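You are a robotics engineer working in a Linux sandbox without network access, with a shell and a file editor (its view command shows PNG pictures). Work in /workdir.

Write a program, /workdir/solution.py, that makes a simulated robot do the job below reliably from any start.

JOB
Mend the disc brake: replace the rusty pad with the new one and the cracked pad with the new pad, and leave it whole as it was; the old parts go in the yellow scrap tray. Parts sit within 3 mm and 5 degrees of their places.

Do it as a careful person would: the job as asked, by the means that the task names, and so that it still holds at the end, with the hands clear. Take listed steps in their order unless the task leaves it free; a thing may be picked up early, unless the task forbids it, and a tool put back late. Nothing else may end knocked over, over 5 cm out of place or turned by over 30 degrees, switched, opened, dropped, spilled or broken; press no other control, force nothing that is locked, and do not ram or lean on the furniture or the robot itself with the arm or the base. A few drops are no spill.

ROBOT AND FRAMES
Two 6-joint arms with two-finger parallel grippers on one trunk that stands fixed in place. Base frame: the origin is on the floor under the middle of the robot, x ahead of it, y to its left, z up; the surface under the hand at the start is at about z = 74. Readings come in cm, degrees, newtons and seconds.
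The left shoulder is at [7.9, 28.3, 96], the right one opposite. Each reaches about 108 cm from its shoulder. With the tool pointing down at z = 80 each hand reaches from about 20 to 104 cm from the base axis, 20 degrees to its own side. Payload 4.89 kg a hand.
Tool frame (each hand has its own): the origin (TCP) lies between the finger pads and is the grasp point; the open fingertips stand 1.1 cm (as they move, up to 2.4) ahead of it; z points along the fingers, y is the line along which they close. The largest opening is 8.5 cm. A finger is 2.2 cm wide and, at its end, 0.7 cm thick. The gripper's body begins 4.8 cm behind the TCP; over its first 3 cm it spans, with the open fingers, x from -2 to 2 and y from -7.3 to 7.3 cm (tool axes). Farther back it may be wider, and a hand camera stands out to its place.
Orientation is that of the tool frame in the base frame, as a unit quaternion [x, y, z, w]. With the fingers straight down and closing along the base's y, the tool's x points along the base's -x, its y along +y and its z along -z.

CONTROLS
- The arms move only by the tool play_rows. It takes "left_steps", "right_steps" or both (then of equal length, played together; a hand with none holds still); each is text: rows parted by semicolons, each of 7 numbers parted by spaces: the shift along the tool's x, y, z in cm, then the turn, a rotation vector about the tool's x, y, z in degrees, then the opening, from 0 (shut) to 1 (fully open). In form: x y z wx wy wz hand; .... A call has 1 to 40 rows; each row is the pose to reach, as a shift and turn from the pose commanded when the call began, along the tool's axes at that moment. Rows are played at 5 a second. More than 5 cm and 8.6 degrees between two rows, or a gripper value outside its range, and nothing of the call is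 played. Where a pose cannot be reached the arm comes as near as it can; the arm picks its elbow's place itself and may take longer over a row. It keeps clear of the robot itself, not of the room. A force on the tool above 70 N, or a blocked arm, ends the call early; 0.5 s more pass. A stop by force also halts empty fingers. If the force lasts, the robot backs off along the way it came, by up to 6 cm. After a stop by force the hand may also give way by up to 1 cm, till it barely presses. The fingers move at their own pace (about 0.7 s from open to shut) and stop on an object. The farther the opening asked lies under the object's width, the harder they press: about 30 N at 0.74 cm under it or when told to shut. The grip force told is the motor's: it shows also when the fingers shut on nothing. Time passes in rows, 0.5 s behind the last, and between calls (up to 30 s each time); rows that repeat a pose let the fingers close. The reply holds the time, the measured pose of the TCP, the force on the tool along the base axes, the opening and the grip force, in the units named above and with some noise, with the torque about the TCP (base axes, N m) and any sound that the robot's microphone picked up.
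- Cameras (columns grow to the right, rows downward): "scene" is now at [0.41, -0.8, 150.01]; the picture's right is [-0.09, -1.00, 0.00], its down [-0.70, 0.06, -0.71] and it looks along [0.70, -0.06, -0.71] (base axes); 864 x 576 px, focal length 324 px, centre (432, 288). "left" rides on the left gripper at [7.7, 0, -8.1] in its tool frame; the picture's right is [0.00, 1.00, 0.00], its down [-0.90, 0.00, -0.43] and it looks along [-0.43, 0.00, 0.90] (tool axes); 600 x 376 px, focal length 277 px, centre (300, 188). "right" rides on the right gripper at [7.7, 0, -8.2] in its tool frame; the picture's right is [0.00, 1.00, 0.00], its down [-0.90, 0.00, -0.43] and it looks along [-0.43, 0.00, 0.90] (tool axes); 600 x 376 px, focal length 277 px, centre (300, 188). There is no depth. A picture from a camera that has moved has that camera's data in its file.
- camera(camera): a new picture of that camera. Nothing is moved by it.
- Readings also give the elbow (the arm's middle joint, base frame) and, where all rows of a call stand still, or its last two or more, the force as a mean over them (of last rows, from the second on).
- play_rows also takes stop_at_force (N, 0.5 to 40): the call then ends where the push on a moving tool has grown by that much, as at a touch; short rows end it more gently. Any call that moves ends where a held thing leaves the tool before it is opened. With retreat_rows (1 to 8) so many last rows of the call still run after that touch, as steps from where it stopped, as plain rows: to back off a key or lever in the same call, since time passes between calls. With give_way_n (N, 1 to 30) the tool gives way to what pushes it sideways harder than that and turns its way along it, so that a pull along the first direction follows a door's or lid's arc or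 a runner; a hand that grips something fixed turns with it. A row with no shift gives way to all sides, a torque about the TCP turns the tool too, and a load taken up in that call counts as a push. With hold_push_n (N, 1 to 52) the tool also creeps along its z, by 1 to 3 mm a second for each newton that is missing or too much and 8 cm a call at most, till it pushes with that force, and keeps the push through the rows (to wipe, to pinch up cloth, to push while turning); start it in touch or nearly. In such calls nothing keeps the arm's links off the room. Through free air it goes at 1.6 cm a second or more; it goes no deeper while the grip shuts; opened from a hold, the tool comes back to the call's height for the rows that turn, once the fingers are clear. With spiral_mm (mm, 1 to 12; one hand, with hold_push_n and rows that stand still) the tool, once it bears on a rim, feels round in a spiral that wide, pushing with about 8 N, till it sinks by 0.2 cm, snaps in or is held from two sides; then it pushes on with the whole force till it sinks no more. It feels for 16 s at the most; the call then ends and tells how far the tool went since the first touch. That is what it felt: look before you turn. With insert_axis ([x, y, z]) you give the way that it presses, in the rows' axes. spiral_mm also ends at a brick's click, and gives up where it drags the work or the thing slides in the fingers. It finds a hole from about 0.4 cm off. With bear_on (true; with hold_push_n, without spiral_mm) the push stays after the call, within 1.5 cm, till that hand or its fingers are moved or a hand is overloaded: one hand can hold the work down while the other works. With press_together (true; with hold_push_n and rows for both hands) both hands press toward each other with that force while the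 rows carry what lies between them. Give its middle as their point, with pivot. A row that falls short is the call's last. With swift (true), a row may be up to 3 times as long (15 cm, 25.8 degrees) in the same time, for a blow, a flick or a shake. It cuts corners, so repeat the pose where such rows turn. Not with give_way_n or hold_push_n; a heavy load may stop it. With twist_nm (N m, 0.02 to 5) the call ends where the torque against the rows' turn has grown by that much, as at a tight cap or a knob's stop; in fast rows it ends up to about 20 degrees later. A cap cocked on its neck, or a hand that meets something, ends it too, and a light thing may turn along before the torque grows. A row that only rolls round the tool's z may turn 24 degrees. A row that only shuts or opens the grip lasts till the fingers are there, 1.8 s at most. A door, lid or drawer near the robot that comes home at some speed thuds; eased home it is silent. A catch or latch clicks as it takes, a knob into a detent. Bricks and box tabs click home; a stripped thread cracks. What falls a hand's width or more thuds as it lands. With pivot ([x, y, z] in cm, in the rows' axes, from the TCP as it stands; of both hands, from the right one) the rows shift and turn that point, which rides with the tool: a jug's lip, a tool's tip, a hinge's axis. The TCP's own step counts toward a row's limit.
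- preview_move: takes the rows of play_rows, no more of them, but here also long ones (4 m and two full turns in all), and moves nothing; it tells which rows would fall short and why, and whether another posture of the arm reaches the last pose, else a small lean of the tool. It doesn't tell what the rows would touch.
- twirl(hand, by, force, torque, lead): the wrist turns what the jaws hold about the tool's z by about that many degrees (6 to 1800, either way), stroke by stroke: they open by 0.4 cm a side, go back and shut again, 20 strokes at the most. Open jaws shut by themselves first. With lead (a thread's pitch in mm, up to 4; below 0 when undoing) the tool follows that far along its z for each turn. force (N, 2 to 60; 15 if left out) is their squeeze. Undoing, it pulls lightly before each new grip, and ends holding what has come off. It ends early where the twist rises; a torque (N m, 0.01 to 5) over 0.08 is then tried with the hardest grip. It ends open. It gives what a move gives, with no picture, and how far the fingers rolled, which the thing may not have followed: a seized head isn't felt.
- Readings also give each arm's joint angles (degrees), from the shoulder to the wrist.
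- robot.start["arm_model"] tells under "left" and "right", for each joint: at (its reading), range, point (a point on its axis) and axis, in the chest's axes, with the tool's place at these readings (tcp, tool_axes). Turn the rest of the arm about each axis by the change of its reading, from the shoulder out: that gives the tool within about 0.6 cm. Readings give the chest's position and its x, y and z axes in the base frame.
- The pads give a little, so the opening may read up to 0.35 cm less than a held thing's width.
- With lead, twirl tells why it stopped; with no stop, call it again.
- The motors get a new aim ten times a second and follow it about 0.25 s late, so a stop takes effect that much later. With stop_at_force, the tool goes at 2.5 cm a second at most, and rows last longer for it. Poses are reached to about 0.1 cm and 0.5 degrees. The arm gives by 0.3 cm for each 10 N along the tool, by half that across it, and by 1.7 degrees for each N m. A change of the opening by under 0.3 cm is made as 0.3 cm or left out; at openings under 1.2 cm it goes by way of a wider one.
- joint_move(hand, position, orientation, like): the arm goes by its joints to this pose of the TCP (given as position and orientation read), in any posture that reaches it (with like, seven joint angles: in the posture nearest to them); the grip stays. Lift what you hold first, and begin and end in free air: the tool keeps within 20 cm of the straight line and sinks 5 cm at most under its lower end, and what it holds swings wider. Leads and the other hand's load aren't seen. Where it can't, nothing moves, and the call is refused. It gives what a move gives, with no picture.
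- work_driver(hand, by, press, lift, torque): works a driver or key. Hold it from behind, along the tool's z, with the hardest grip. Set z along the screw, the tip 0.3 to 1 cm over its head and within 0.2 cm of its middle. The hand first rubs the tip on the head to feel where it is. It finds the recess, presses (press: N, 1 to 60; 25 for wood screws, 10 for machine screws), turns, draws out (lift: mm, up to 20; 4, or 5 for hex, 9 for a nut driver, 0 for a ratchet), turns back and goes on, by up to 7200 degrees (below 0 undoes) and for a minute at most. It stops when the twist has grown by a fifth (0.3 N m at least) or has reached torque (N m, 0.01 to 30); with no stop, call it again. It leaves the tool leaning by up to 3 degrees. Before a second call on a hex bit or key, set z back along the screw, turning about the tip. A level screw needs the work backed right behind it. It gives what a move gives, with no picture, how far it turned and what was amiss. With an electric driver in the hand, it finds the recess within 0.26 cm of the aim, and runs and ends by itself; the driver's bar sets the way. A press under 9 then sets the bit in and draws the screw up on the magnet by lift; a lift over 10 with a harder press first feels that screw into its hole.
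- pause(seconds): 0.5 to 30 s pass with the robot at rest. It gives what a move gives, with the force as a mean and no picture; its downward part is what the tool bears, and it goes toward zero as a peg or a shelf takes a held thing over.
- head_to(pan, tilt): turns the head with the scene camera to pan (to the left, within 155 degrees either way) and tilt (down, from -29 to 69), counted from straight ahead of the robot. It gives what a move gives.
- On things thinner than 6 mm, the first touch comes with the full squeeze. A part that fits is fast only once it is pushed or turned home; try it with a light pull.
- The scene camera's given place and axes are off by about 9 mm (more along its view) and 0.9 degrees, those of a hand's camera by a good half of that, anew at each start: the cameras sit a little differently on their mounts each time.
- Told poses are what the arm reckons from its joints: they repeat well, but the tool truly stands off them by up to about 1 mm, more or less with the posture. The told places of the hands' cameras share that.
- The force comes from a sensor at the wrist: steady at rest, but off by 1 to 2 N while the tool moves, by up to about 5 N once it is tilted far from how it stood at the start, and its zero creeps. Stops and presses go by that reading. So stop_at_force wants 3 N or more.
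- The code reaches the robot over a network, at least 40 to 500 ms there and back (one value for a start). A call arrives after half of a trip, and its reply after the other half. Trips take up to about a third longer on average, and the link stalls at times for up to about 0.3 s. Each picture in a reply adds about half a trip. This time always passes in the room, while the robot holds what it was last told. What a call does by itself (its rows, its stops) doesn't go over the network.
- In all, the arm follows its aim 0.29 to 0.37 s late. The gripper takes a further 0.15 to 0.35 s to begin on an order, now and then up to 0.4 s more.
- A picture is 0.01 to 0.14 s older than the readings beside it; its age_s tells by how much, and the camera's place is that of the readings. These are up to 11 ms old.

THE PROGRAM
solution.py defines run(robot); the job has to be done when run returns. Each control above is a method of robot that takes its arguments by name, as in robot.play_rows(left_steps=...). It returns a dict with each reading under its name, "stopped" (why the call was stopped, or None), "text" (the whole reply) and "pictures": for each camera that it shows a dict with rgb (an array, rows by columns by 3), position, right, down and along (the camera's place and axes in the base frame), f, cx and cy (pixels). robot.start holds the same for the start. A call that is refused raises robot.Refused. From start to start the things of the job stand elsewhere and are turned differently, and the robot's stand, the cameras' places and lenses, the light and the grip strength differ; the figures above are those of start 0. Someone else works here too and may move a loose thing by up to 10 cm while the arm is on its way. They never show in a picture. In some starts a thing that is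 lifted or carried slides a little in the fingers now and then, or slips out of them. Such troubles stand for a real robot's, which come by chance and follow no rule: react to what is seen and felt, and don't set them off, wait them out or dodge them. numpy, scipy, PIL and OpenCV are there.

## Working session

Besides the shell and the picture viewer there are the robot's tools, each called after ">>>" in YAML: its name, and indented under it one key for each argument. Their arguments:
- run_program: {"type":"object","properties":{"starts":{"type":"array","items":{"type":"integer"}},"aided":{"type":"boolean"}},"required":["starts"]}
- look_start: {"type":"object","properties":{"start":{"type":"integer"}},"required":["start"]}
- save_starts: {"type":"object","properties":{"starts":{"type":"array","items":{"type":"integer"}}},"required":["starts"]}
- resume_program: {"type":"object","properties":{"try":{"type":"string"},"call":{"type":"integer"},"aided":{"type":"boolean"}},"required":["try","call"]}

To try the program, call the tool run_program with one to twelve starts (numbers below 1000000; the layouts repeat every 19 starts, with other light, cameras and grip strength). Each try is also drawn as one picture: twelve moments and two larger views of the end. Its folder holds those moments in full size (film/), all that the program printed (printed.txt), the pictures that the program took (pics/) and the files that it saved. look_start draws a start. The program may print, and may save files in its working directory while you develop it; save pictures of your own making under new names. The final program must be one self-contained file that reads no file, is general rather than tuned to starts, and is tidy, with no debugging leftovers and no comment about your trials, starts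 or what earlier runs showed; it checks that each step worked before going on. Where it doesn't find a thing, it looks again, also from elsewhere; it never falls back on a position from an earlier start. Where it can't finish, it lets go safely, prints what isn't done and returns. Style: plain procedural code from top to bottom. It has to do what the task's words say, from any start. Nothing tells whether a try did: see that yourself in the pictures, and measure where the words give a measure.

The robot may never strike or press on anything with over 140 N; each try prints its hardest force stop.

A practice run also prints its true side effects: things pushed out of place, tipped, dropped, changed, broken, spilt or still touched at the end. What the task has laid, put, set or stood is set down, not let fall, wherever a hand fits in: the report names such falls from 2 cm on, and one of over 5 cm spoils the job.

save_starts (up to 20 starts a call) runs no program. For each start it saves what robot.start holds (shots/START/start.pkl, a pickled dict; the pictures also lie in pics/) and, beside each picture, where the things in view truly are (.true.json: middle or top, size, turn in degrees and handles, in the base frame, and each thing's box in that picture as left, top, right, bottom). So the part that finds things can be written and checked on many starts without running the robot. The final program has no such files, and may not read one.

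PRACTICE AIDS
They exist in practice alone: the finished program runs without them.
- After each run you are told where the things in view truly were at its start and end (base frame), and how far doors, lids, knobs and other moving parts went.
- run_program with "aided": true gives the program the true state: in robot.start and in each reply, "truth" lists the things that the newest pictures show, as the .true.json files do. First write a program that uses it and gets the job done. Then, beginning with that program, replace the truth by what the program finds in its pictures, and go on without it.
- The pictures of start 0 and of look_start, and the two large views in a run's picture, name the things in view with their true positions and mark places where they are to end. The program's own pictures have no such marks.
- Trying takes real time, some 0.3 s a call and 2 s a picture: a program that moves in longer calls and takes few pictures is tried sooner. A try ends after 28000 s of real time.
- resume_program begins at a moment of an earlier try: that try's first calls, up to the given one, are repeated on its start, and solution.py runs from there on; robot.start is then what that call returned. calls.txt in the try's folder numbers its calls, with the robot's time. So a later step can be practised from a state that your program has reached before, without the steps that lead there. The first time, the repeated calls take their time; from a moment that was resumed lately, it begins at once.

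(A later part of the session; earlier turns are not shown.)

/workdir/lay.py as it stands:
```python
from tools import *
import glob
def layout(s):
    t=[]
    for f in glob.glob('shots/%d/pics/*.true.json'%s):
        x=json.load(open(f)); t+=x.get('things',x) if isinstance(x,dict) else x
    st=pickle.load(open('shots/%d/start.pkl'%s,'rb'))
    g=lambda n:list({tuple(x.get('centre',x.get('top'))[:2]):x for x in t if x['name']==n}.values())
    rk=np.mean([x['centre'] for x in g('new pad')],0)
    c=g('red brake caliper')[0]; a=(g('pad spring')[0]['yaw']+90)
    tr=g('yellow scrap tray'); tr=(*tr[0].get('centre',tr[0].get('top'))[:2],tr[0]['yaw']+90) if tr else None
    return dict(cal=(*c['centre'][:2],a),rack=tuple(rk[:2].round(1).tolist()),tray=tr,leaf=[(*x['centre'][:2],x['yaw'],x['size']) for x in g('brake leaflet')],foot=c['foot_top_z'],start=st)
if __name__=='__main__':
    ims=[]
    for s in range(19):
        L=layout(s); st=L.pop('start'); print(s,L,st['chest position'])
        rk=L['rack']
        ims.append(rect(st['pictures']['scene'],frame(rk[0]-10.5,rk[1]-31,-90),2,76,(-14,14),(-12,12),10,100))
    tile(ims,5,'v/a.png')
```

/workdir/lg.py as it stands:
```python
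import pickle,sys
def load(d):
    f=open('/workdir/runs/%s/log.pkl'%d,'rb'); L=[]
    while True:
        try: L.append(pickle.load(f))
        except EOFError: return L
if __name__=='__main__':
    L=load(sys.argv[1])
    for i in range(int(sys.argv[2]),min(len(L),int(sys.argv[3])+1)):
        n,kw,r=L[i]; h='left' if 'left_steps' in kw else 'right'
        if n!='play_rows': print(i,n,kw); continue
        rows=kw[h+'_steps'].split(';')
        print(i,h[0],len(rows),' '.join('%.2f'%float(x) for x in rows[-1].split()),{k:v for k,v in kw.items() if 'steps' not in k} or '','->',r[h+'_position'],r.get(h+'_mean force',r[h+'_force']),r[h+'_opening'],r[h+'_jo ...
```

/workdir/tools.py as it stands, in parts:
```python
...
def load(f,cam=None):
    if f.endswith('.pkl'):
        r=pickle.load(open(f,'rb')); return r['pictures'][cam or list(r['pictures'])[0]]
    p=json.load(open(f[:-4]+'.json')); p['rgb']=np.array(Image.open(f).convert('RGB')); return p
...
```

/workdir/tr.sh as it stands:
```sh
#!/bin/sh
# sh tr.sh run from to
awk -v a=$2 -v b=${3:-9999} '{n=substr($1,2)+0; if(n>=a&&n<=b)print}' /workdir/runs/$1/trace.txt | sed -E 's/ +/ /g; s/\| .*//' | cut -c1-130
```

```bash
cd /workdir; python lg.py 027_start61 531 537 | cut -c1-260; ls runs/027_start61/pics | sed -n 1,200p | grep png | tr '\n' ' ' | cut -c1-100;  sh tr.sh 027_start69 176 275 | grep -v "refine" | cut -c1-120
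```

```text
531 r 6 -0.36 -0.03 0.17 0.00 -0.00 -0.00 0.00  -> [84.64, -3.44, 84.21] [1.06, -6.33, 4.58] 1.15   
532 r 6 -0.37 -0.02 0.16 -0.00 0.00 0.00 0.00  -> [84.66, -3.42, 84.23] [-0.96, -13.08, 4.8] 1.15   
533 r 6 -0.38 0.02 0.15 0.00 -0.00 -0.00 0.00  -> [84.64, -3.39, 84.25] [1.62, -21.7, 4.42] 1.15   
534 r 6 0.00 0.00 0.00 0.00 0.00 0.00 0.30  -> [84.63, -3.41, 84.27] [-0.4, 0.34, 1.84] 2.59   
535 r 8 3.33 -0.04 -1.47 -0.14 -0.95 -0.31 0.30  -> [84.93, -5.98, 83.84] [-0.72, 0.89, 1.0] 2.59   
536 r 6 0.00 0.00 0.00 0.00 0.00 0.00 0.00  -> [84.93, -6.0, 83.78] [-0.13, 1.62, 1.51] 0.0   
537 r 9 -1.53 -0.16 0.74 0.43 0.81 0.19 0.00 {'stop_at_force': 4} -> [84.91, -4.25, 84.02] [-0.34, 0.69, 1.54] 0.0   
000_left.png 000_right.png 000_scene.png 004_scene.png 007_left.png 009_left.png 012_left.png 015_le
#177 sight right caliper True 
#179 move r [-0.03 1.05 12.12] o3.17 F[1.3 0.7 0.9] T [-0.12 0.2 0.11] 
#180 close_on True right w1.8 slant25 o1.80 off [-0.04 -0.01 -0.02]
#180 grasp r [-0. 1.8 2.77] o1.80 F[1.2 0.7 1.1] grip 39
#182 SIMDROP old pad [83.93 -0.12 84.31]
#184 == recover old pad 1 t=477
#184 == fetch old pad 1 True t=477
#186 sight right caliper True 
#190 move r [ 0.04 1.27 13.38] o0.00 F[1.3 3.1 1.3] T [-0.06 0.17 0.07] STOP
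#190 lower -0.59
#191 feel_top -0.59
#191 fetch seated
#194 sight right caliper True 
#196 move r [-0. 1.09 13.01] o3.19 F[1.4 1.7 1. ] T [-0.11 0.2 0.13] STOP
#197 close_on False right w1.8 slant25 o3.19 off [-0. -0.08 3.04]
#199 sight right caliper True 
#201 move r [-0.01 1.18 12.93] o3.19 F[2.1 1.8 1. ] T [-0.1 0.19 0.14] STOP
#202 close_on False right w1.8 slant25 o3.19 off [ 0.04 -0.07 3.03]
#204 sight right caliper True 
#206 move r [ 0. 1.17 12.81] o3.19 F[1.2 0.6 0.3] T [-0.06 0.18 0.09] STOP
#207 close_on False right w1.8 slant25 o3.19 off [-0.01 -0.07 3.08]
#207 TROUBLE in grasp the old pad can't be gripped
#209 == calibrate_hand left t=535
#209 == locate left caliper t=535
#211 sight left caliper True 
#224 calibrate [83.7 -1.83 -3.67] 0 [ 0.78 -0.3 -0.56 -0.59 0.7 -0.16]
#226 == calibrate_hand right t=575
#226 == locate right caliper t=575
#228 sight right caliper True 
#240 calibrate [83.77 -1.91 -3.72] 0 [-0.14 -0.31 -1.8 0.11 -0.14 0.14]
#244 sight right caliper True 
#248 move r [ 0.23 1.08 14.96] o3.12 F[ 1.5 0.6 -0.3] T [-0.06 0.23 0.1 ] STOP
#249 close_on False right w1.8 slant25 o3.12 off [-0.04 0.01 3.04]
#251 sight right caliper True 
#253 move r [-0. 1.07 12.14] o3.12 F[1.6 0.4 0.5] T [-0.02 0.24 0.12] 
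#256 close_on False right w1.8 slant25 o3.19 off [-0.05 0.02 3.01]
#258 sight right caliper True 
#260 move r [ 0.02 1.08 12.12] o3.19 F[1.8 0.8 0.7] T [-0.17 0.28 0.15] 
#263 close_on False right w1.8 slant25 o3.19 off [-0. 0.02 3.02]
#263 TROUBLE in grasp the old pad can't be gripped
#265 == calibrate_hand left t=663
#265 == locate left caliper t=663
#267 MOVED red brake caliper [83.1 -1.9 78.6] [82.3, -4.2, 78.6]
#267 sight left caliper True 
```

```bash
cd /workdir; for d in runs/027_*; do echo $d $(grep -h "feel_top" $d/trace.txt | grep -v TROUBLE | awk '{print $1":"$3}'); done; python - <<'X'
from dev import *
L=lg.load('027_start69')
for n in (177,186,194,244,251,258,267,300,310):
    for m in range(n,n+12):
        if L[m][0]=='camera': break
    T=L[m][2].get('truth'); T=T.get('things',T) if isinstance(T,dict) else T
    print(m,[(x['name'],x['centre'],x['yaw'],x['tilt']) for x in T if x['name'] in('rusty pad','red brake caliper')])
from tools import tile
ims=[]
for m in (186,194,251):
    p=list(L[m][2]['pictures'].values())[0]['rgb']; ims.append(cv2.resize(p[60:300,160:440],None,fx=1.6,fy=1.6,interpolation=cv2.INTER_CUBIC))
Image.fromarray(np.hstack(ims)).save('v/a.png')
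X
sh tr.sh 027_start69 275 345 | grep -v "refine\|sight" | cut -c1-120; grep -l leaflet shots/0/pics/*.true.json; python -c "
import json,glob
for f in glob.glob('/workdir/shots/0/pics/*.true.json'):
    x=json.load(open(f)); x=x.get('things',x) if isinstance(x,dict) else x
    print([(t['name']) for t in x])"
```

```text
runs/027_start57 #220:0.01 #338:0.01 #366:0.05
runs/027_start58 #140:-0.04 #174:1.99 #239:0.66 #309:-0.06 #327:-0.82 #388:0.67 #469:-0.09 #497:-0.04
runs/027_start61 #266:-0.02 #445:-0.09 #468:-0.01
runs/027_start62 #267:-0.07 #284:-0.09 #361:-0.09 #385:0.14
runs/027_start64 #219:-0.78 #286:-0.04 #335:-0.87 #415:-0.01 #466:0.00
runs/027_start65 #199:2.09 #272:0.04 #336:0.03 #363:0.05
runs/027_start68 #241:-0.02 #259:-0.78 #376:-0.10 #450:0.13
runs/027_start69 #191:-0.59 #393:-0.04 #461:-0.05
runs/027_start72 #289:-0.04 #348:-0.18 #413:0.13
runs/027_start74 #169:-0.75 #313:-0.80 #376:-0.12 #436:-0.12 #456:0.12
177 [('red brake caliper', [83.7, -1.9, 78.6], 149.0, 90), ('rusty pad', [83.8, -0.6, 81.1], 86.0, 0)]
186 [('red brake caliper', [83.7, -1.9, 78.6], 87.0, 90), ('rusty pad', [83.7, -3.2, 86.1], 87.0, 43)]
194 [('red brake caliper', [83.7, -1.9, 78.6], 87.0, 90), ('rusty pad', [83.7, -3.2, 86.1], 87.0, 42)]
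244 [('red brake caliper', [83.7, -1.9, 78.6], 79.0, 90), ('rusty pad', [82.2, -3.7, 86.2], 132.0, 66)]
251 [('red brake caliper', [83.1, -1.9, 78.6], 88.0, 90), ('rusty pad', [83.2, -2.3, 85.2], 85.0, 26)]
258 [('red brake caliper', [83.1, -1.9, 78.6], 87.0, 90), ('rusty pad', [83.1, -2.6, 85.1], 86.0, 30)]
267 [('red brake caliper', [82.3, -4.2, 78.6], 85.0, 90), ('rusty pad', [82.2, -5.0, 85.0], 85.0, 32)]
301 [('red brake caliper', [82.7, -3.8, 78.6], 87.0, 90), ('rusty pad', [82.9, -4.2, 85.2], 83.0, 25)]
317 [('red brake caliper', [82.7, -3.8, 78.6], 85.0, 90), ('rusty pad', [82.7, -4.2, 85.2], 85.0, 25)]
#280 calibrate [82.27 -4.11 -5.37] 0 [ 0.81 -0.26 -0.55 -0.48 0.62 -0.13]
#282 == calibrate_hand right t=703
#282 == locate right caliper t=703
#296 calibrate [82.36 -4.19 -5.21] 0 [-0.17 -0.29 -1.82 0.15 -0.07 0.1 ]
#303 move r [ 0.02 1.09 12.72] o3.17 F[1.3 0.5 0.7] T [-0.08 0.19 0.1 ] STOP
#307 close_on False right w1.8 slant25 o3.19 off [0.02 0. 2.97]
#311 move r [-0.01 1.01 12.55] o3.19 F[0.8 0.4 1.3] T [-0.06 0.21 0.07] STOP
#315 close_on False right w1.8 slant25 o3.19 off [0.04 0.01 3.07]
#319 move r [ 0.01 1.03 12.22] o3.19 F[1.5 0.4 0.8] T [-0.07 0.24 0.13] 
#320 close_on True right w1.8 slant25 o1.56 off [ 0.01 -0.04 0.08]
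#320 grasp r [0.03 1.81 2.88] o1.56 F[1.6 0.4 0.7] grip 32
#322 move r [ 0.04 1.87 10.32] o1.61 F[ 1.2 0.7 -2.1] T [-0.06 0.19 0.06] 
#329 move r [ 9.18 -26.05 -0.25] o1.61 F[ 1. 0.2 -1.5] T [-0.08 0.18 0.03] 
#329 lower -0.77
#330 move r [ 9.19 -26.05 0.57] o1.61 F[ 1.4 0.5 -1.4] T [-0.13 0.25 0.06] 
#331 move r [ 9.23 -26.04 0.62] o1.61 F[ 2. 0.9 -1.5] T [-0.17 0.33 0.16] 
#332 move r [ 9.12 -26.18 0.62] o1.61 F[ 2.1 0.4 -1.4] T [-0.15 0.31 0.22] 
#334 == find_part old pad t=827
#343 hunt old pad n3 r7 1.03 [ 87.63 -36.4 74.88] sl90 err 0.28 true rusty pad tilt 90
#343 == carry_out fit the first new pad new pad 1 seated t=854
['red brake caliper', 'new pad', 'new pad', 'pad spring', 'pad pin', 'pad pin', 'rusty pad', 'cracked pad', 'yellow scrap tray', 'yellow scrap tray', 'dowel pin', 'relief plunger', 'dowel pin', 'relief spring', 'idler spindle', 'drive gear']
['red brake caliper', 'new pad', 'new pad', 'pad spring', 'pad pin', 'pad pin', 'rusty pad', 'cracked pad', 'yellow scrap tray', 'yellow scrap tray', 'dowel pin', 'relief plunger', 'dowel pin', 'relief spring', 'idler spindle', 'drive gear']
['red brake caliper', 'new pad', 'new pad', 'pad spring', 'pad pin', 'pad pin', 'rusty pad', 'cracked pad', 'yellow scrap tray', 'yellow scrap tray', 'dowel pin', 'relief plunger', 'dowel pin', 'relief spring', 'idler spindle', 'drive gear']
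```

View /workdir/v/a.png

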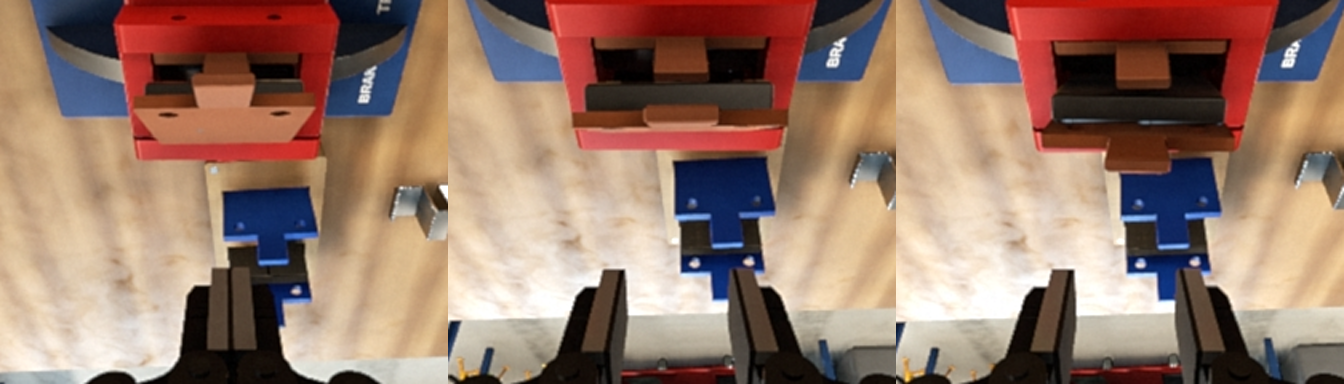

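```bash
cd /workdir; wc -l src/*; cat mk.sh; cat src/a_geo.py src/b_models.py
```

```text
   83 src/a_geo.py
   77 src/b_models.py
  279 src/c_see.py
  237 src/d_arm.py
  174 src/e_find.py
  481 src/f_skills.py
  167 src/g_rescue.py
   93 src/h_run.py
 1591 total
#!/bin/sh
# sh mk.sh final | sh mk.sh dev [try call] [extra.py]
cd /workdir
cat src/*.py > solution.py
[ "$1" = final ] && exit 0
if [ -n "$2" ] && [ "$2" != - ]; then echo "REPLAY=('/workdir/runs/$2',$3)" >> solution.py; else echo "REPLAY=None" >> solution.py; fi
[ -n "$4" ] && cat $4 >> solution.py
cat hooks.py >> solution.py
"""Replace both pads of the disc brake and put the old ones in the scrap tray.

Lengths are in cm, angles in degrees, forces in N. A place is a 4x4 matrix in
the base frame. The caliper's own axes are u (along the disc), v (along the
pins, away from their heads) and z (up from the table).
"""
import contextlib
import itertools

import cv2
import numpy as np
from scipy.optimize import least_squares
from scipy.spatial.transform import Rotation

TABLE = 74.0
HANDS = ("left", "right")
UP = np.array([0.0, 0.0, 1.0])


class Trouble(Exception):
    """A step could not be done."""


state = {}


# ---------------------------------------------------------------- geometry

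def shift(x=0.0, y=0.0, z=0.0):
    place = np.eye(4)
    place[:3, 3] = x, y, z
    return place


def turn(axis, degrees):
    place = np.eye(4)
    place[:3, :3] = Rotation.from_euler(axis, degrees, degrees=True).as_matrix()
    return place


def on_table(x, y, yaw):
    return shift(x, y, TABLE) @ turn("z", yaw)


def flat(place):
    """The x, y and yaw of a place."""
    return np.array([*place[:2, 3], np.degrees(np.arctan2(place[1, 0], place[0, 0]))])


def apply(place, points):
    return np.asarray(points, float) @ place[:3, :3].T + place[:3, 3]


def inverse(place):
    return np.linalg.inv(place)


def unit(vectors):
    return vectors / np.linalg.norm(vectors, axis=-1, keepdims=True)


def wrap(degrees):
    return (degrees + 180) % 360 - 180


def rotation_vector(matrix):
    return Rotation.from_matrix(matrix[:3, :3]).as_rotvec(degrees=True)


def apart(place, other_place):
    return np.linalg.norm((place - other_place)[:3, 3])


def slant(place):
    """The angle between a tool's fingers and straight down."""
    return np.degrees(np.arccos(np.clip(-place[2, 2], -1, 1)))


def pointing(heading, pitch=0.0, lean=0.0):
    """Fingers down; tipped toward the heading by pitch, then toward x by lean."""
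    return turn("y", -lean) @ turn("z", heading) @ turn("y", 180 - pitch)


# ---------------------------------------------------------------- the things

def box(x, y, z, colour=None):
    """A box by its spans; a single number is a half width. Without colour it only hides."""
    spans = np.array([(-s, s) if np.isscalar(s) else sorted(s) for s in (x, y, z)], float)
    return spans[:, 0], spans[:, 1], colour


def placed(model, place):
    """The boxes of a model after a shift and whole quarter turns."""
    return [box(*apply(place, [low, high]).T, colour) for low, high, colour in model]


def corners(model):
    return np.array([corner for low, high, _ in model for corner in itertools.product(*zip(low, high))])


def centre(model):
    return (corners(model).min(0) + corners(model).max(0)) / 2


SIDES = (-1, 1)
CALIPER = [
    box(11.24, 5.6, (0.38, 0.8), "blue"),
    *[box(4.53, (s * 2.12, s * 3.39), (7.0, 9.2), "red") for s in SIDES],
    *[box((s * 3.16, s * 4.53), 2.12, (7.0, 9.2), "red") for s in SIDES],
    *[box(4.4, (s * 2.2, s * 4.6), (0.8, 7.0)) for s in SIDES],
    *[box((s * 3.3, s * 4.4), 2.2, (0.8, 7.0)) for s in SIDES],
    *[box(1.8, (s * 4.6, s * 5.6), (2.3, 6.0)) for s in SIDES],
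    *[box((s * 1.4, s * 2.6), (-5.2, -3.4), (7.8, 9.0)) for s in SIDES],
    box(10.0, 0.6, (0.8, 3.0)), box(8.3, 0.6, (3.0, 5.2)), box(6.3, 0.6, (5.2, 6.8)),
    box(0.9, 2.1, (9.3, 11.5)),
]
PAD, OLD_PAD = ([box(3.1, 0.25, (0, 6.5), colour), box(0.9, 0.25, (6.5, 8.7), colour),
                 box(2.9, (-1.15, -0.25), (0.1, 5.0), "grey")] for colour in ("blue", "rust"))
IN_RACK = {s: shift(0, s * 3.35, 0.58) @ turn("z", 90 - s * 90) for s in SIDES}
RACK = [box(4.5, 6.0, (0, 2.2), "plain")]
BLOCK = [box(4.2, 3.1, (0, 1.6), "plain"),
         *[box(x, 3.1, (1.99, 2.0), "bright") for x in ((-4.2, -2.33), (-1.67, 1.67), (2.33, 4.2))]]
TRAY = [
    box(8.8, 6.8, (0, 0.4), "yellow"),
    *[box((s * 8.7, s * (8.9 + w)), 6.9 + w, z, "yellow") for s in SIDES for w, z in ((0, (0, 2.7)), (0.6, (2.7, 3)))],
    *[box(8.9 + w, (s * 6.7, s * (6.9 + w)), z, "yellow") for s in SIDES for w, z in ((0, (0, 2.7)), (0.6, (2.7, 3)))],
]
SPRING = [box(0.7, 1.5, (0, 3.2), "grey"),
          *[box((s * x, s * 2.8), 1.5, z, "grey") for s in SIDES for x, z in ((0.6, (0, 0.15)), (2.65, (0.15, 0.8)))]]
SPRING_EDGE = [box((s * a, s * b), (1.4, 1.5), z, "grey") for s in SIDES for a, b, z in (
    (0, 0.7, (3.03, 3.2)), (0.53, 0.7, (0, 3.2)), (0.53, 2.8, (0, 0.17)), (2.63, 2.8, (0, 0.8)))]
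PIN = [box(0.55, (-1.8, 0), 0.55, "grey"), box(0.26, (0, 6.9), 0.26, "grey")]

HOLDERS = {"rack": (RACK, PAD), "block": (BLOCK, [(low, high, None) for low, high, _ in PIN])}
PAD_SEAT = {s: shift(0, s * 1.83, 2.8) @ turn("z", 90 - s * 90) for s in SIDES}
PIN_SEAT = {s: shift(s * 2.0, -3.4, 8.4) for s in SIDES}
SPRING_SEAT = shift(z=7.78)

# width: where the job grips the part.
# looks: what shows of it, the half width of its slimmest feature, the tilts about x and y at which it rests.
# holds: ways to pick it up, each a place whose y the fingers close along, a width and a depth.
# berths: tilts about x and y to set it down at, the best group first.
FLAT = [(90, 0), (-90, 0)]
PAD_HOLDS = [(shift(z=4.2) @ turn("z", 90), 6.2, 0.8), (shift(z=7.7) @ turn("z", 90), 1.8, 0.9),
             *[(shift(s * 2.3, 0, 3.25) @ turn("x", 90), 6.5, 0.8) for s in SIDES], (shift(0, -0.45, 3.6), 1.4, 0.5)]
PARTS = {
    "pin": {"model": PIN, "seats": PIN_SEAT, "width": 1.2, "looks": [(PIN, 0.22, [(-3, 0)])],
            "holds": [(shift(y=-0.9) @ turn("z", 90), 1.2, 0.5), (shift(y=2.0) @ turn("z", 90), 0.5, 0.4)],
            "berths": [[(-3, 0)]]},
    "spring": {"model": SPRING, "seats": {0: SPRING_SEAT}, "width": 1.4,
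               "looks": [(SPRING, 0.6, [(0, 0), (0, 132)]), (SPRING_EDGE, 0.09, [(90, 0)])],
               "holds": [(shift(z=2.0) @ turn("z", 90), 1.4, 0.9), (shift(z=1.7), 3.0, 1.1)],
               "berths": [[(0, 0)], [(0, 35), (0, -35), (20, 0), (-20, 0)], [(0, 55), (0, -55)], [*FLAT, (0, 132)]]},
    "old pad": {"model": OLD_PAD, "seats": PAD_SEAT, "width": 1.8, "looks": [(OLD_PAD, 1, FLAT)],
                "holds": PAD_HOLDS, "berths": [FLAT, [(60, 0), (-60, 0), (120, 0), (-120, 0)]]},
    "new pad": {"model": PAD, "seats": PAD_SEAT, "width": 1.8, "looks": [(PAD, 1, [*FLAT, (0, 0)])],
                "holds": PAD_HOLDS, "berths": [[(0, 0)], FLAT]},
}
```

```bash
cd /workdir; cat src/c_see.py
```

```text
# ---------------------------------------------------------------- seeing

def make_view(name, picture, opening):
    """A picture with its camera's told place and one map for each colour."""
    rgb = cv2.GaussianBlur(picture["rgb"].astype(np.float32), (0, 0), 0.6)
    r, g, b = np.moveaxis(rgb + 8, 2, 0)
    ramp = lambda value, low, high: np.clip((value - low) / (high - low), 0, 1)
    warmth = np.log(r / g)
    wood = np.median(warmth[r >= min(1.2, (r / b).max()) * b - 1])
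    maps = {
        "red": ramp((r - g - np.maximum(g - b, 0)) / r, 0.1, 0.45),
        "blue": ramp((b - r) / (b + r), 0.0, 0.25),
        "yellow": ramp(1 - b / np.minimum(r, g), 0.45, 0.65) * ramp(g / r, 0.55, 0.68),
        "grey": ramp(np.hypot(warmth, np.log(g / b)), 0.5, 0.14),
        "rust": ramp(abs(warmth - wood - 0.33), 0.3, 0.05),
        "bright": 3 * np.log(g),
    }
    left, _, right = np.linalg.svd(np.array([picture[k] for k in ("right", "down", "along")]).T)
    told = shift(*picture["position"])
    told[:3, :3] = left @ right
    rows, columns = np.indices(r.shape)
    clear = np.ones(r.shape, np.float32)
    if name in HANDS:
        clear[(rows > 212 + 2 * opening) & (abs(columns - picture["cx"]) > 12 * opening - 22)] = 0
    return {"name": name, "rgb": rgb, "maps": maps, "clear": clear, "told": told,
            "f": picture["f"], "centre": np.array([picture["cx"], picture["cy"]])}


def camera_place(view, mount=None):
    """Where the camera really is: the told place, corrected by the error of its mount."""
    mount = state["mount"][view["name"]] if mount is None else mount
    error = shift(*mount[:3])
    error[:3, :3] = Rotation.from_rotvec(mount[3:], degrees=True).as_matrix()
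    return view["told"] @ error


def pixels_of(view, local):
    return view["centre"] + view["f"] * local[..., :2] / np.maximum(local[..., 2:], 0.1)


def project(view, points, mount=None):
    return pixels_of(view, apply(inverse(camera_place(view, mount)), points))


def sample(image, pixels):
    at = np.clip(pixels.reshape(-1, pixels.shape[-2], 2) - 0.5, -9, 9999).astype(np.float32)
    return cv2.remap(image, at, None, cv2.INTER_LINEAR).reshape(pixels.shape[:-1] + image.shape[2:])


def crossings(model, eye, points):
    """For each sight line and box: where the line enters it (1 is at the point), else infinity."""
    lows, highs = (np.array([part[k] for part in model]) for k in (0, 1))
    lines = (points - eye)[:, None] + 1e-9
    a, b = (lows - eye) / lines, (highs - eye) / lines
    enter, leave = np.minimum(a, b).max(2), np.maximum(a, b).min(2)
    return np.where((enter < leave) & (leave > 0), enter, np.inf)


def in_sight(eye, points, model):
    """Which of a model's points are not hidden behind another known thing."""
    free = np.ones(len(points), bool)
    for name, place in state["places"].items():
        if state["models"][name] is not model:
            local = apply(inverse(place), np.vstack([eye, points]))
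            free &= crossings(state["models"][name], local[0], local[1:]).min(1) > 0.98
    return free


def outline(model, eye, spacing):
    """Points on the visible colour borders of a model, their outward directions and colours."""
    points, outward, owners = [], [], []
    for index, (low, high, colour) in enumerate(model):
        ends, facing = (low, high), (eye < low, eye > high)
        for along, i, j in itertools.product(range(3), (0, 1), (0, 1)) if colour not in (None, "plain") else ():
            a, b = (along + 1) % 3, (along + 2) % 3
            count = int((high[along] - low[along]) / spacing + 0.3)
            if count and facing[i][a] != facing[j][b]:
                edge = np.empty((count, 3))
                edge[:, along] = np.linspace(low[along], high[along], count + 2)[1:-1]
                edge[:, a], edge[:, b] = ends[i][a], ends[j][b]
                side = unit(np.cross(edge - eye, np.eye(3)[along]))
                points.append(edge)
                outward.append(side * np.sign(side[0] @ (edge[0] - (low + high) / 2)))
                owners += [index] * count
    points, outward = np.vstack(points), np.vstack(outward)
    palette = np.array([str(part[2]) for part in model])
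    colours = palette[owners]
    inside, outside = (crossings(model, eye, points + s * outward) for s in (-0.1, 0.1))
    inside[np.arange(len(points)), owners] = outside[np.arange(len(points)), owners] = np.inf
    behind = palette[outside.argmin(1)]
    stands_out = np.isinf(outside.min(1)) | (behind != colours) & (behind != "None")
    keep = (np.minimum(inside, outside).min(1) > 0.985) & stands_out
    return points[keep], outward[keep], colours[keep]


def contrast(view, inner, outer, colours):
    """How much more of its colour each inner pixel shows than its outer partner."""
    result = np.zeros(inner.shape[:-1], np.float32)
    for colour in set(colours):
        mine = colours == colour
        here, there = (sample(view["maps"][colour], pixels[..., mine, :]) for pixels in (inner, outer))
        result[..., mine] = np.clip(here - there, -1, 1)
    return result * sample(view["clear"], inner) * sample(view["clear"], outer)


def search(view, model, guess, reach, sweep, step):
    """The x, y and yaw within reach and sweep of the guess at which the model fits best."""
    radius = max(np.abs([part[k][:2] for part in model for k in (0, 1)]).max(), 4.0)
    best = np.array(guess, float)
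    eye = camera_place(view)[:3, 3]
    pixel = np.linalg.norm(eye - [*best[:2], TABLE]) / view["f"]
    while True:
        turn_step = np.degrees(step / radius) * 1.3
        offsets = step * np.arange(-round(reach / step), round(reach / step) + 1)
        grid = np.array([(x, y, 0) for x in offsets for y in offsets])[:, None]
        found = []
        for yaw in best[2] + turn_step * np.arange(-round(sweep / turn_step), round(sweep / turn_step) + 1):
            place = on_table(*best[:2], yaw)
            points, outward, colours = outline(model, apply(inverse(place), eye), radius / 10)
            width = max(0.8 * step, 1.2 * pixel)
            inner, outer = (project(view, apply(place, points + s * outward) + grid) for s in (-width, width))
            scores = contrast(view, inner, outer, colours).mean(1)
            found.append((scores.max(), *(best[:2] + grid[scores.argmax(), 0, :2]), yaw))
        score, *best = max(found)
        best = np.array(best)
        if step < 1.5 * pixel:
            return best, score
        reach, sweep, step = 1.3 * step, 1.3 * turn_step, step / 2.5


def borders(view, model, place, span):
    """Model points, the pixels where the picture shows their borders, and the borders' normals."""
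    eye = camera_place(view)[:3, 3]
    points, outward, colours = outline(model, apply(inverse(place), eye), 0.3)
    pixels = project(view, apply(place, points))
    clear = sample(view["clear"], pixels[None])[0] * in_sight(eye, apply(place, points + 0.1 * outward), model)
    normals = unit(project(view, apply(place, points + 0.05 * outward)) - pixels)
    steps = np.arange(-span - 1, span + 1.01, 0.25)
    lines = pixels + steps[:, None, None] * normals
    profile = sum(sample(view["rgb"], lines + s * normals[:, ::-1] * [1, -1]) for s in (-1.2, 0, 1.2))
    slope = np.linalg.norm(profile[8:] - profile[:-8], axis=2)
    match = contrast(view, lines[4:-4] - 2 * normals, lines[4:-4] + 2 * normals, colours)
    peak = (slope[1:-1] >= slope[2:]) & (slope[1:-1] >= slope[:-2]) & (slope[1:-1] > 20)
    merit = peak * match[1:-1] * np.sqrt(slope[1:-1])
    i, k = merit.argmax(0) + 1, np.arange(len(points))
    before, top, after = slope[i - 1, k], slope[i, k], slope[i + 1, k]
    offset = steps[i + 4] + 0.125 * (before - after) / np.minimum(before - 2 * top + after, -1e-6)
    seen = peak[i - 1, k] & (match[i, k] * clear > 0.25)
    return points[seen], (pixels + offset[:, None] * normals)[seen], normals[seen], clear.sum()


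def misfit(view, place, found, mount=None):
    points, pixels, normals = found[:3]
    return ((project(view, apply(place, points), mount) - pixels) * normals).sum(1)


def refine(views, model, guess):
    """The place that fits the borders best, and the share of the outline that bears it out."""
    pose = np.array(guess, float)
    for span in (3, 2, 1.5):
        found = [borders(view, model, on_table(*pose), span) for view in views]
        start = pose
        errors = lambda p: np.concatenate(
            [misfit(view, on_table(*p), f) for view, f in zip(views, found)] + [(p - start) * [1, 1, 0.1]])
        pose = least_squares(errors, pose, loss="cauchy", f_scale=span / 4).x
    share = (abs(errors(pose)[:-3]) < 0.8).sum() / max(sum(f[3] for f in found), 30)
    return on_table(*pose), share


def calibrate(views, place):
    """Fit a hand camera's mount error and the caliper's place to several views of it."""
    name = views[0]["name"]
    places = [on_table(*search(view, CALIPER, flat(place), 2.0, 5, 0.5)[0]) for view in views]
    values = np.r_[flat(place), state["mount"][name]]
    for span in (5, 4, 2.5, 1.5, 1.5):
        found = [borders(view, CALIPER, seen_at, span) for view, seen_at in zip(views, places)]
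        errors = lambda p: np.concatenate(
            [misfit(view, on_table(*p[:3]), f, p[3:]) for view, f in zip(views, found)] + [p[3:]])
        values = least_squares(errors, values, loss="cauchy", f_scale=span / 3).x
        state["mount"][name] = values[3:]
        places = [on_table(*values[:3])] * len(views)
    return places[0]


# ---------------------------------------------------------------- seeing a part that lies anyhow

PART_COLOURS = ["blue", "grey", "rust"]
SIGHT_LINES = np.array([turn("z", 137.5 * k) @ turn("y", np.degrees(np.arccos(1 - (k + 0.5) / 150)))
                        for k in range(300)])[:, :3, 2]


def depth_map(view):
    """How far off the known surface is in each pixel; one that could pass for a part counts as nearer."""
    camera = camera_place(view)
    rows, columns = (index[1::2, 1::2] for index in np.indices(view["clear"].shape))
    rays = (np.c_[columns.ravel(), rows.ravel()] - view["centre"]) / view["f"]
    points = np.vstack([camera[:3, 3], apply(camera, np.c_[rays, np.ones(len(rays))])])
    depth = (points[0, 2] - TABLE) / np.maximum(points[0, 2] - points[1:, 2], 1e-3)
    for name, place in state["places"].items():
        local = apply(inverse(place), points)
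        for part in state["models"][name]:
            margin = 1.2 if part[2] in (None, *PART_COLOURS) else 0
            depth = np.minimum(depth, crossings([part], local[0], local[1:])[:, 0] - margin)
    return cv2.resize(depth.reshape(rows.shape).astype(np.float32), view["clear"].shape[::-1], interpolation=cv2.INTER_NEAREST)


def outlines(model):
    """Points, outward directions and colour numbers of a model's outline along each sight line."""
    rows = []
    for line in SIGHT_LINES:
        points, outward, colours = outline(model, 30 * line, 0.25)
        pick = np.linspace(0, len(points) - 1, 96).round().astype(int)
        rows.append((points[pick], outward[pick], np.searchsorted(PART_COLOURS, colours[pick])))
    return [np.array(column) for column in zip(*rows)]


def likeness(views, shapes, poses, inside, outside):
    """For each pose: how well the views differ between just inside and just outside its outline."""
    total = count = 0
    for view in views:
        local = inverse(camera_place(view)) @ poses
        turns, spots = local[:, :3, :3], local[:, :3, 3]
        line = (np.einsum("hij,hi->hj", turns, -spots) @ SIGHT_LINES.T).argmax(1)
        points, outward, colours = (column[line, ::3 if outside > 0.4 else 1] for column in shapes)
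        ends = [(points + s * outward) @ turns.transpose(0, 2, 1) + spots[:, None] for s in (-inside, outside)]
        inner, outer = (pixels_of(view, end) for end in ends)
        seen = sample(view["clear"], inner) * sample(view["clear"], outer) * (ends[0][..., 2] < sample(view["depth"], inner) + 0.3)
        spread = 2 * int((outside - inside) * view["f"] / max(np.median(spots[:, 2]), 10) / 2) + 1
        maps = cv2.dilate(view["stack"], np.ones((spread, spread)))
        colour = np.take_along_axis(sample(maps, inner) - sample(maps, outer), colours[..., None], 2)[..., 0]
        tone = np.minimum(np.linalg.norm(sample(view["tones"], inner) - sample(view["tones"], outer), axis=2), 0.6)
        total, count = total + ((colour + tone / 1.5) * seen).mean(1), count + seen.mean(1)
    return 1.7 * total / (count + 2.1)


def hunt(views, kind, near, reach, spurned=()):
    """The best score and place of a part around a point, resting on the table or leaning on things."""
    for view in views:
        if "depth" not in view:
            view.update(depth=depth_map(view), tones=np.log(view["rgb"] + 20),
                        stack=np.dstack([view["maps"][colour] for colour in PART_COLOURS]))
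    chance, count, found = np.random.default_rng(0), 30000, []
    centred = shift(*-centre(PARTS[kind]["model"]))
    body = placed(PARTS[kind]["model"], centred)
    size = np.linalg.norm(corners(body), axis=1).max()
    floor = lambda poses: TABLE - (poses[:, 2, :3] @ corners(body).T).min(1)
    for model, slim, rests in PARTS[kind]["looks"]:
        shapes = outlines(placed(model, centred))

        def rate(poses, width):
            batches = np.array_split(poses, len(poses) // 4000 + 1)
            scores = np.concatenate([likeness(views, shapes, batch, min(slim, width), width) for batch in batches])
            for spot in spurned:
                scores[np.linalg.norm(poses[:, :3, 3] - spot, axis=1) < 3] = -1
            return scores - 0.004 * np.linalg.norm(poses[:, :2, 3] - near[:2], axis=1)

        for leaning in (False, True):
            poses = np.tile(np.eye(4), (count, 1, 1))
            resting = Rotation.from_euler("xyz", np.c_[chance.choice(rests, count), chance.uniform(0, 360, count)], degrees=True)
            poses[:, :3, :3] = (Rotation.from_quat(chance.normal(size=(count, 4))) if leaning else resting).as_matrix()
            poses[:, :2, 3] = chance.normal(near[:2], reach / 2, (count, 2))
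            poses[:, 2, 3] = floor(poses) + leaning * 10 * chance.random(count) ** 2
            scores = rate(poses, size / 5)
            for keep, rounds, width in ((800, 5, size / 6), (250, 8, size / 9), (50, 14, 0.33), (8, 30, 0.22)):
                poses = poses[np.argsort(-scores)[:keep]]
                for _ in range(rounds):
                    trials = poses.repeat(8, 0)
                    steps = chance.normal(0, width, (8 * keep, 6)) * np.tile(np.linspace(0, 1, 8), keep)[:, None]
                    trials[:, :3, :3] = Rotation.from_rotvec(steps[:, 3:] * (leaning, leaning, 1) * 1.5 / size).as_matrix() @ trials[:, :3, :3]
                    trials[:, :3, 3] += 0.7 * steps[:, :3]
                    trials[:, 2, 3] = np.maximum(leaning * trials[:, 2, 3], floor(trials))
                    scores = rate(trials, width).reshape(keep, 8)
                    poses, scores = trials[8 * np.arange(keep) + scores.argmax(1)], scores.max(1)
            for score, pose in zip(scores, poses):
                trust = 1.05 if not leaning else 1 if clearance(apply(pose, filled(body))) < 1 else 0.7
                found.append((trust * score, pose @ centred))
    return max(found, key=lambda entry: entry[0])
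```

```bash
cd /workdir; cat src/d_arm.py
```

```text
# ---------------------------------------------------------------- reach and room

GAP = 1.35


def joints_for(hand, place):
    """The six joint angles that put the tool at a place, or None."""
    arm = state["arms"][hand]
    bearing = np.degrees(np.arctan2(*(place[:3, 3] - arm["point"][0])[1::-1]))
    angles = arm["at"].copy()
    angles[0] = arm["axis"][0, 2] * bearing - 12
    angles[5] = angles[0] - arm["axis"][0, 2] * split(place)[1]
    for _ in range(30):
        chain, axes, points = np.eye(4), [], []
        for axis, point, change in zip(arm["axis"], arm["point"], np.radians(angles - arm["at"])):
            axes.append(chain[:3, :3] @ axis)
            points.append(apply(chain, point))
            joint = np.eye(4)
            joint[:3, :3] = cv2.Rodrigues(axis * change)[0]
            joint[:3, 3] = point - joint[:3, :3] @ point
            chain = chain @ joint
        now, axes = chain @ arm["tool"], np.array(axes)
        error = np.r_[place[:3, 3] - now[:3, 3], 20 * np.radians(rotation_vector(place @ inverse(now)))]
        if np.linalg.norm(error) < 0.05:
            angles[5] = wrap(angles[5])
            return angles
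        jacobian = np.r_[np.cross(axes, now[:3, 3] - points).T, 20 * axes.T]
        change = np.degrees(np.linalg.solve(jacobian.T @ jacobian + 0.5 * np.eye(6), jacobian.T @ error))
        angles += change * min(1, 20 / abs(change).max())
    return None


def ease(hand, places):
    """Degrees by which the arm stays off its limits and its stretched postures at these places."""
    least, limits = 90, state["arms"][hand]["range"]
    for place in places:
        angles = joints_for(hand, place)
        if angles is None:
            return -1
        least = min(least, angles[2], 80 - abs(angles[4] - 90) + 10,
                    2 * (angles - limits[:, 0])[[0, 1, 3, 5]].min(), 2 * (limits[:, 1] - angles).min())
    return least


def fingertips(width):
    """How far the fingertips stand ahead of the tool's origin at this opening."""
    return 2.4 - 1.3 * (max(width, 0) / 8.5) ** 2.4


def hand_shape(width):
    """Points over the fingers, body and camera of a hand about to grip this width, in its tool frame."""
    half = (width + GAP) / 2
    parts = [box(2.0, 6.3 + min(half / 4, 1), (-7.8, -4.8)), box(1.8, 4.5 + half / 1.6, (-4.8, -3.2)),
             box(4.0, 4.5, (-20, -7.8)), box((4, 10.2), 2.4, (-11.5, -7.2))]
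    for s in SIDES:
        parts += [box(1.1, (s * half, s * (half + 0.75)), (0.8, fingertips(width))),
                  box(1.1, (s * half, s * (half + 1.4)), (-1.6, 0.8)),
                  box(1.6, (s * half, s * (half + 2.6)), (-3.2, -1.6))]
    return filled(parts)


def filled(model):
    spans = [[np.linspace(a, b, min(int((b - a) / 0.6) + 2, 7)) for a, b in zip(low, high)] for low, high, _ in model]
    return np.vstack([list(itertools.product(*s)) for s in spans])


def clearance(points, skip=()):
    """The least distance from these points to the known things; inside one, the depth under its top."""
    least = 99.0
    for name, place in state["places"].items():
        if name not in skip:
            lows, highs = (np.array([part[k] for part in state["models"][name]]) for k in (0, 1))
            local = apply(inverse(place), points)[:, None]
            gaps = np.linalg.norm(np.maximum(np.maximum(lows - local, local - highs), 0), axis=2)
            least = min(least, np.where(gaps > 0, gaps, (local - highs)[..., 2]).min())
    return least


def room(places, width, skip=()):
    """How far a hand at these places keeps from the table and the things on it."""
    shape = hand_shape(width)
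    points = np.vstack([apply(place, shape) for place in places])
    return min(clearance(points, skip), points[:, 2].min() - TABLE)


def choose(options, what):
    """The first of (choice, hand, places, room) that is comfortable, else the least awkward."""
    best = (0, None)
    for choice, hand, places, gap in options:
        merit = min(gap / 0.6, 1) if gap > 0.6 * best[0] else 0
        merit = merit and min(merit, (ease(hand, places) - 6) / 22)
        if merit >= 1:
            return choice
        best = max(best, (merit, choice), key=lambda entry: entry[0])
    if best[1] is None:
        raise Trouble(f"no arm has the reach and the room to {what}")
    return best[1]


def load_shape(hand):
    """Points over the part that a hand holds, in its tool frame."""
    held = state["held"][hand]
    return apply(held["at"], filled(PARTS[held["kind"]]["model"])) if held else np.zeros((0, 3))


def raised(hand, place):
    """The place, lifted until the hand and its load would pass over everything."""
    points = np.vstack([hand_shape(8.5 * state["grip"][hand] - GAP), load_shape(hand)])
    return shift(z=max(0, TABLE + 13 - apply(place, points)[:, 2].min())) @ place


# ---------------------------------------------------------------- moving

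def reading(hand, name):
    return np.array(state["reply"][f"{hand}_{name}"])


def tool(hand):
    place = shift(*reading(hand, "position"))
    place[:3, :3] = Rotation.from_quat(reading(hand, "orientation")).as_matrix()
    return place


def load_on(hand, axes):
    """Force and torque on the tool, along the axes of a place."""
    force = state["reply"].get(f"{hand}_mean force", reading(hand, "force"))
    return np.array([force, reading(hand, "torque")]) @ axes[:3, :3]


def split(place):
    """A tool's orientation as its tilt from straight down and its heading."""
    axis = np.cross(-UP, place[:3, 2])
    tilt = axis * np.radians(slant(place)) / max(np.linalg.norm(axis), 1e-9)
    upright = Rotation.from_rotvec(-tilt).apply(-place[:3, 0])
    return tilt, np.degrees(np.arctan2(upright[1], upright[0]))


def play(hand, rows, **options):
    """Play rows of shift and turn; False if a touch ended them early."""
    text = ";".join(" ".join(f"{value:.4f}" for value in (*row, state["grip"][hand])) for row in rows)
    try:
        state["reply"] = state["robot"].play_rows(**{f"{hand}_steps": text}, **options)
    except state["robot"].Refused as refusal:
        raise Trouble(f"a move was refused ({refusal})") from None
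    stopped = state["reply"]["stopped"]
    state["snapped"] |= "snap" in state["reply"]["text"]
    if state["held"][hand]:
        state["astray"] = (tool(hand) @ state["held"][hand]["at"])[:3, 3]
        if reading(hand, "opening") < 0.25 or "left the tool" in (stopped or ""):
            kind, state["held"][hand] = state["held"][hand]["kind"], None
            raise Trouble(f"the {kind} slipped out of the fingers")
    if stopped and "stop_at_force" not in options:
        raise Trouble(stopped)
    return not stopped


def move(hand, goal, step=4.0, guard=None, rest=2):
    """Go straight to the goal; with a guard, stop at a touch of that force and return False."""
    start = tool(hand)
    (tilt_from, heading), (tilt_to, final) = split(start), split(goal)
    swing = wrap(final - heading)
    angles = joints_for(hand, goal) if abs(swing) > 20 else None
    if angles is not None:
        now = reading(hand, "joint angles")
        by_joints = state["arms"][hand]["axis"][0, 2] * (angles[0] - angles[5] - now[0] + now[6])
        swing += 360 * round((by_joints - swing) / 360)
    angle = abs(swing) + np.degrees(np.linalg.norm(tilt_to - tilt_from))
    needed = max(apart(goal, start) / step, angle / min(8, 12 * step))
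    legs = int(needed / 22) + 1
    count = int(np.ceil(1.5 * needed / legs + 0.01))
    last = start
    for leg in range(legs):
        rows, back = [], inverse(last)
        for t in np.arange(1, count + 1) / count:
            t = (leg + t * t * (3 - 2 * t)) / legs
            last = shift(*start[:3, 3] + t * (goal - start)[:3, 3])
            last[:3, :3] = Rotation.from_rotvec(tilt_from + t * (tilt_to - tilt_from)).as_matrix()
            last = last @ pointing(heading + t * swing)
            rows.append([*(back @ last)[:3, 3], *rotation_vector(back @ last)])
        if not play(hand, rows + rows[-1:] * rest, **({"stop_at_force": guard} if guard else {})):
            return False
    return True


def settle(hand, goal, step=4.0, within=0.15):
    """Go through free air to the goal and take out what is left of the error."""
    for _ in range(3):
        move(hand, goal, step, rest=3)
        error = inverse(goal) @ tool(hand)
        off = max(np.linalg.norm(error[:3, 3]), np.linalg.norm(rotation_vector(error)) / 5)
        if off < within:
            break
    if off > 0.5 + within:
        raise Trouble(f"the {hand} arm fell short of a pose")


def travel(hand, goal, within=0.3):
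    """Go up, over the things on the table and down to the goal."""
    start = tool(hand)
    between = inverse(start) @ goal
    if np.linalg.norm((goal - start)[:2, 3]) > 1.5 or np.linalg.norm(rotation_vector(between)) > 6:
        for place, high in ((start, raised(hand, start)), (goal, raised(hand, goal))):
            if high[2, 3] > place[2, 3] + 0.3:
                move(hand, high, rest=0)
    settle(hand, goal, within=within)


def nudge(hand, axes, offset, **options):
    """Move the tool by an offset along the axes of a place."""
    return move(hand, shift(*axes[:3, :3] @ offset) @ tool(hand), **options)


def set_fingers(hand, opening):
    if state["grip"][hand] != opening / 8.5:
        state["grip"][hand] = opening / 8.5
        play(hand, [np.zeros(6)] * 6)


def park(hand):
    place = shift(50, 46 if hand == "left" else -46, TABLE + 33) @ pointing(0)
    if apart(tool(hand), place) > 2:
        travel(hand, place, within=1)


def other(hand):
    return HANDS[hand == "left"]


def call_on(hand, opening):
    """Park the other hand, lift this one clear and set its fingers."""
    park(other(hand))
    high = raised(hand, tool(hand))
    if apart(high, tool(hand)) > 0.3:
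        move(hand, high, step=2, rest=0)
    set_fingers(hand, opening)
```

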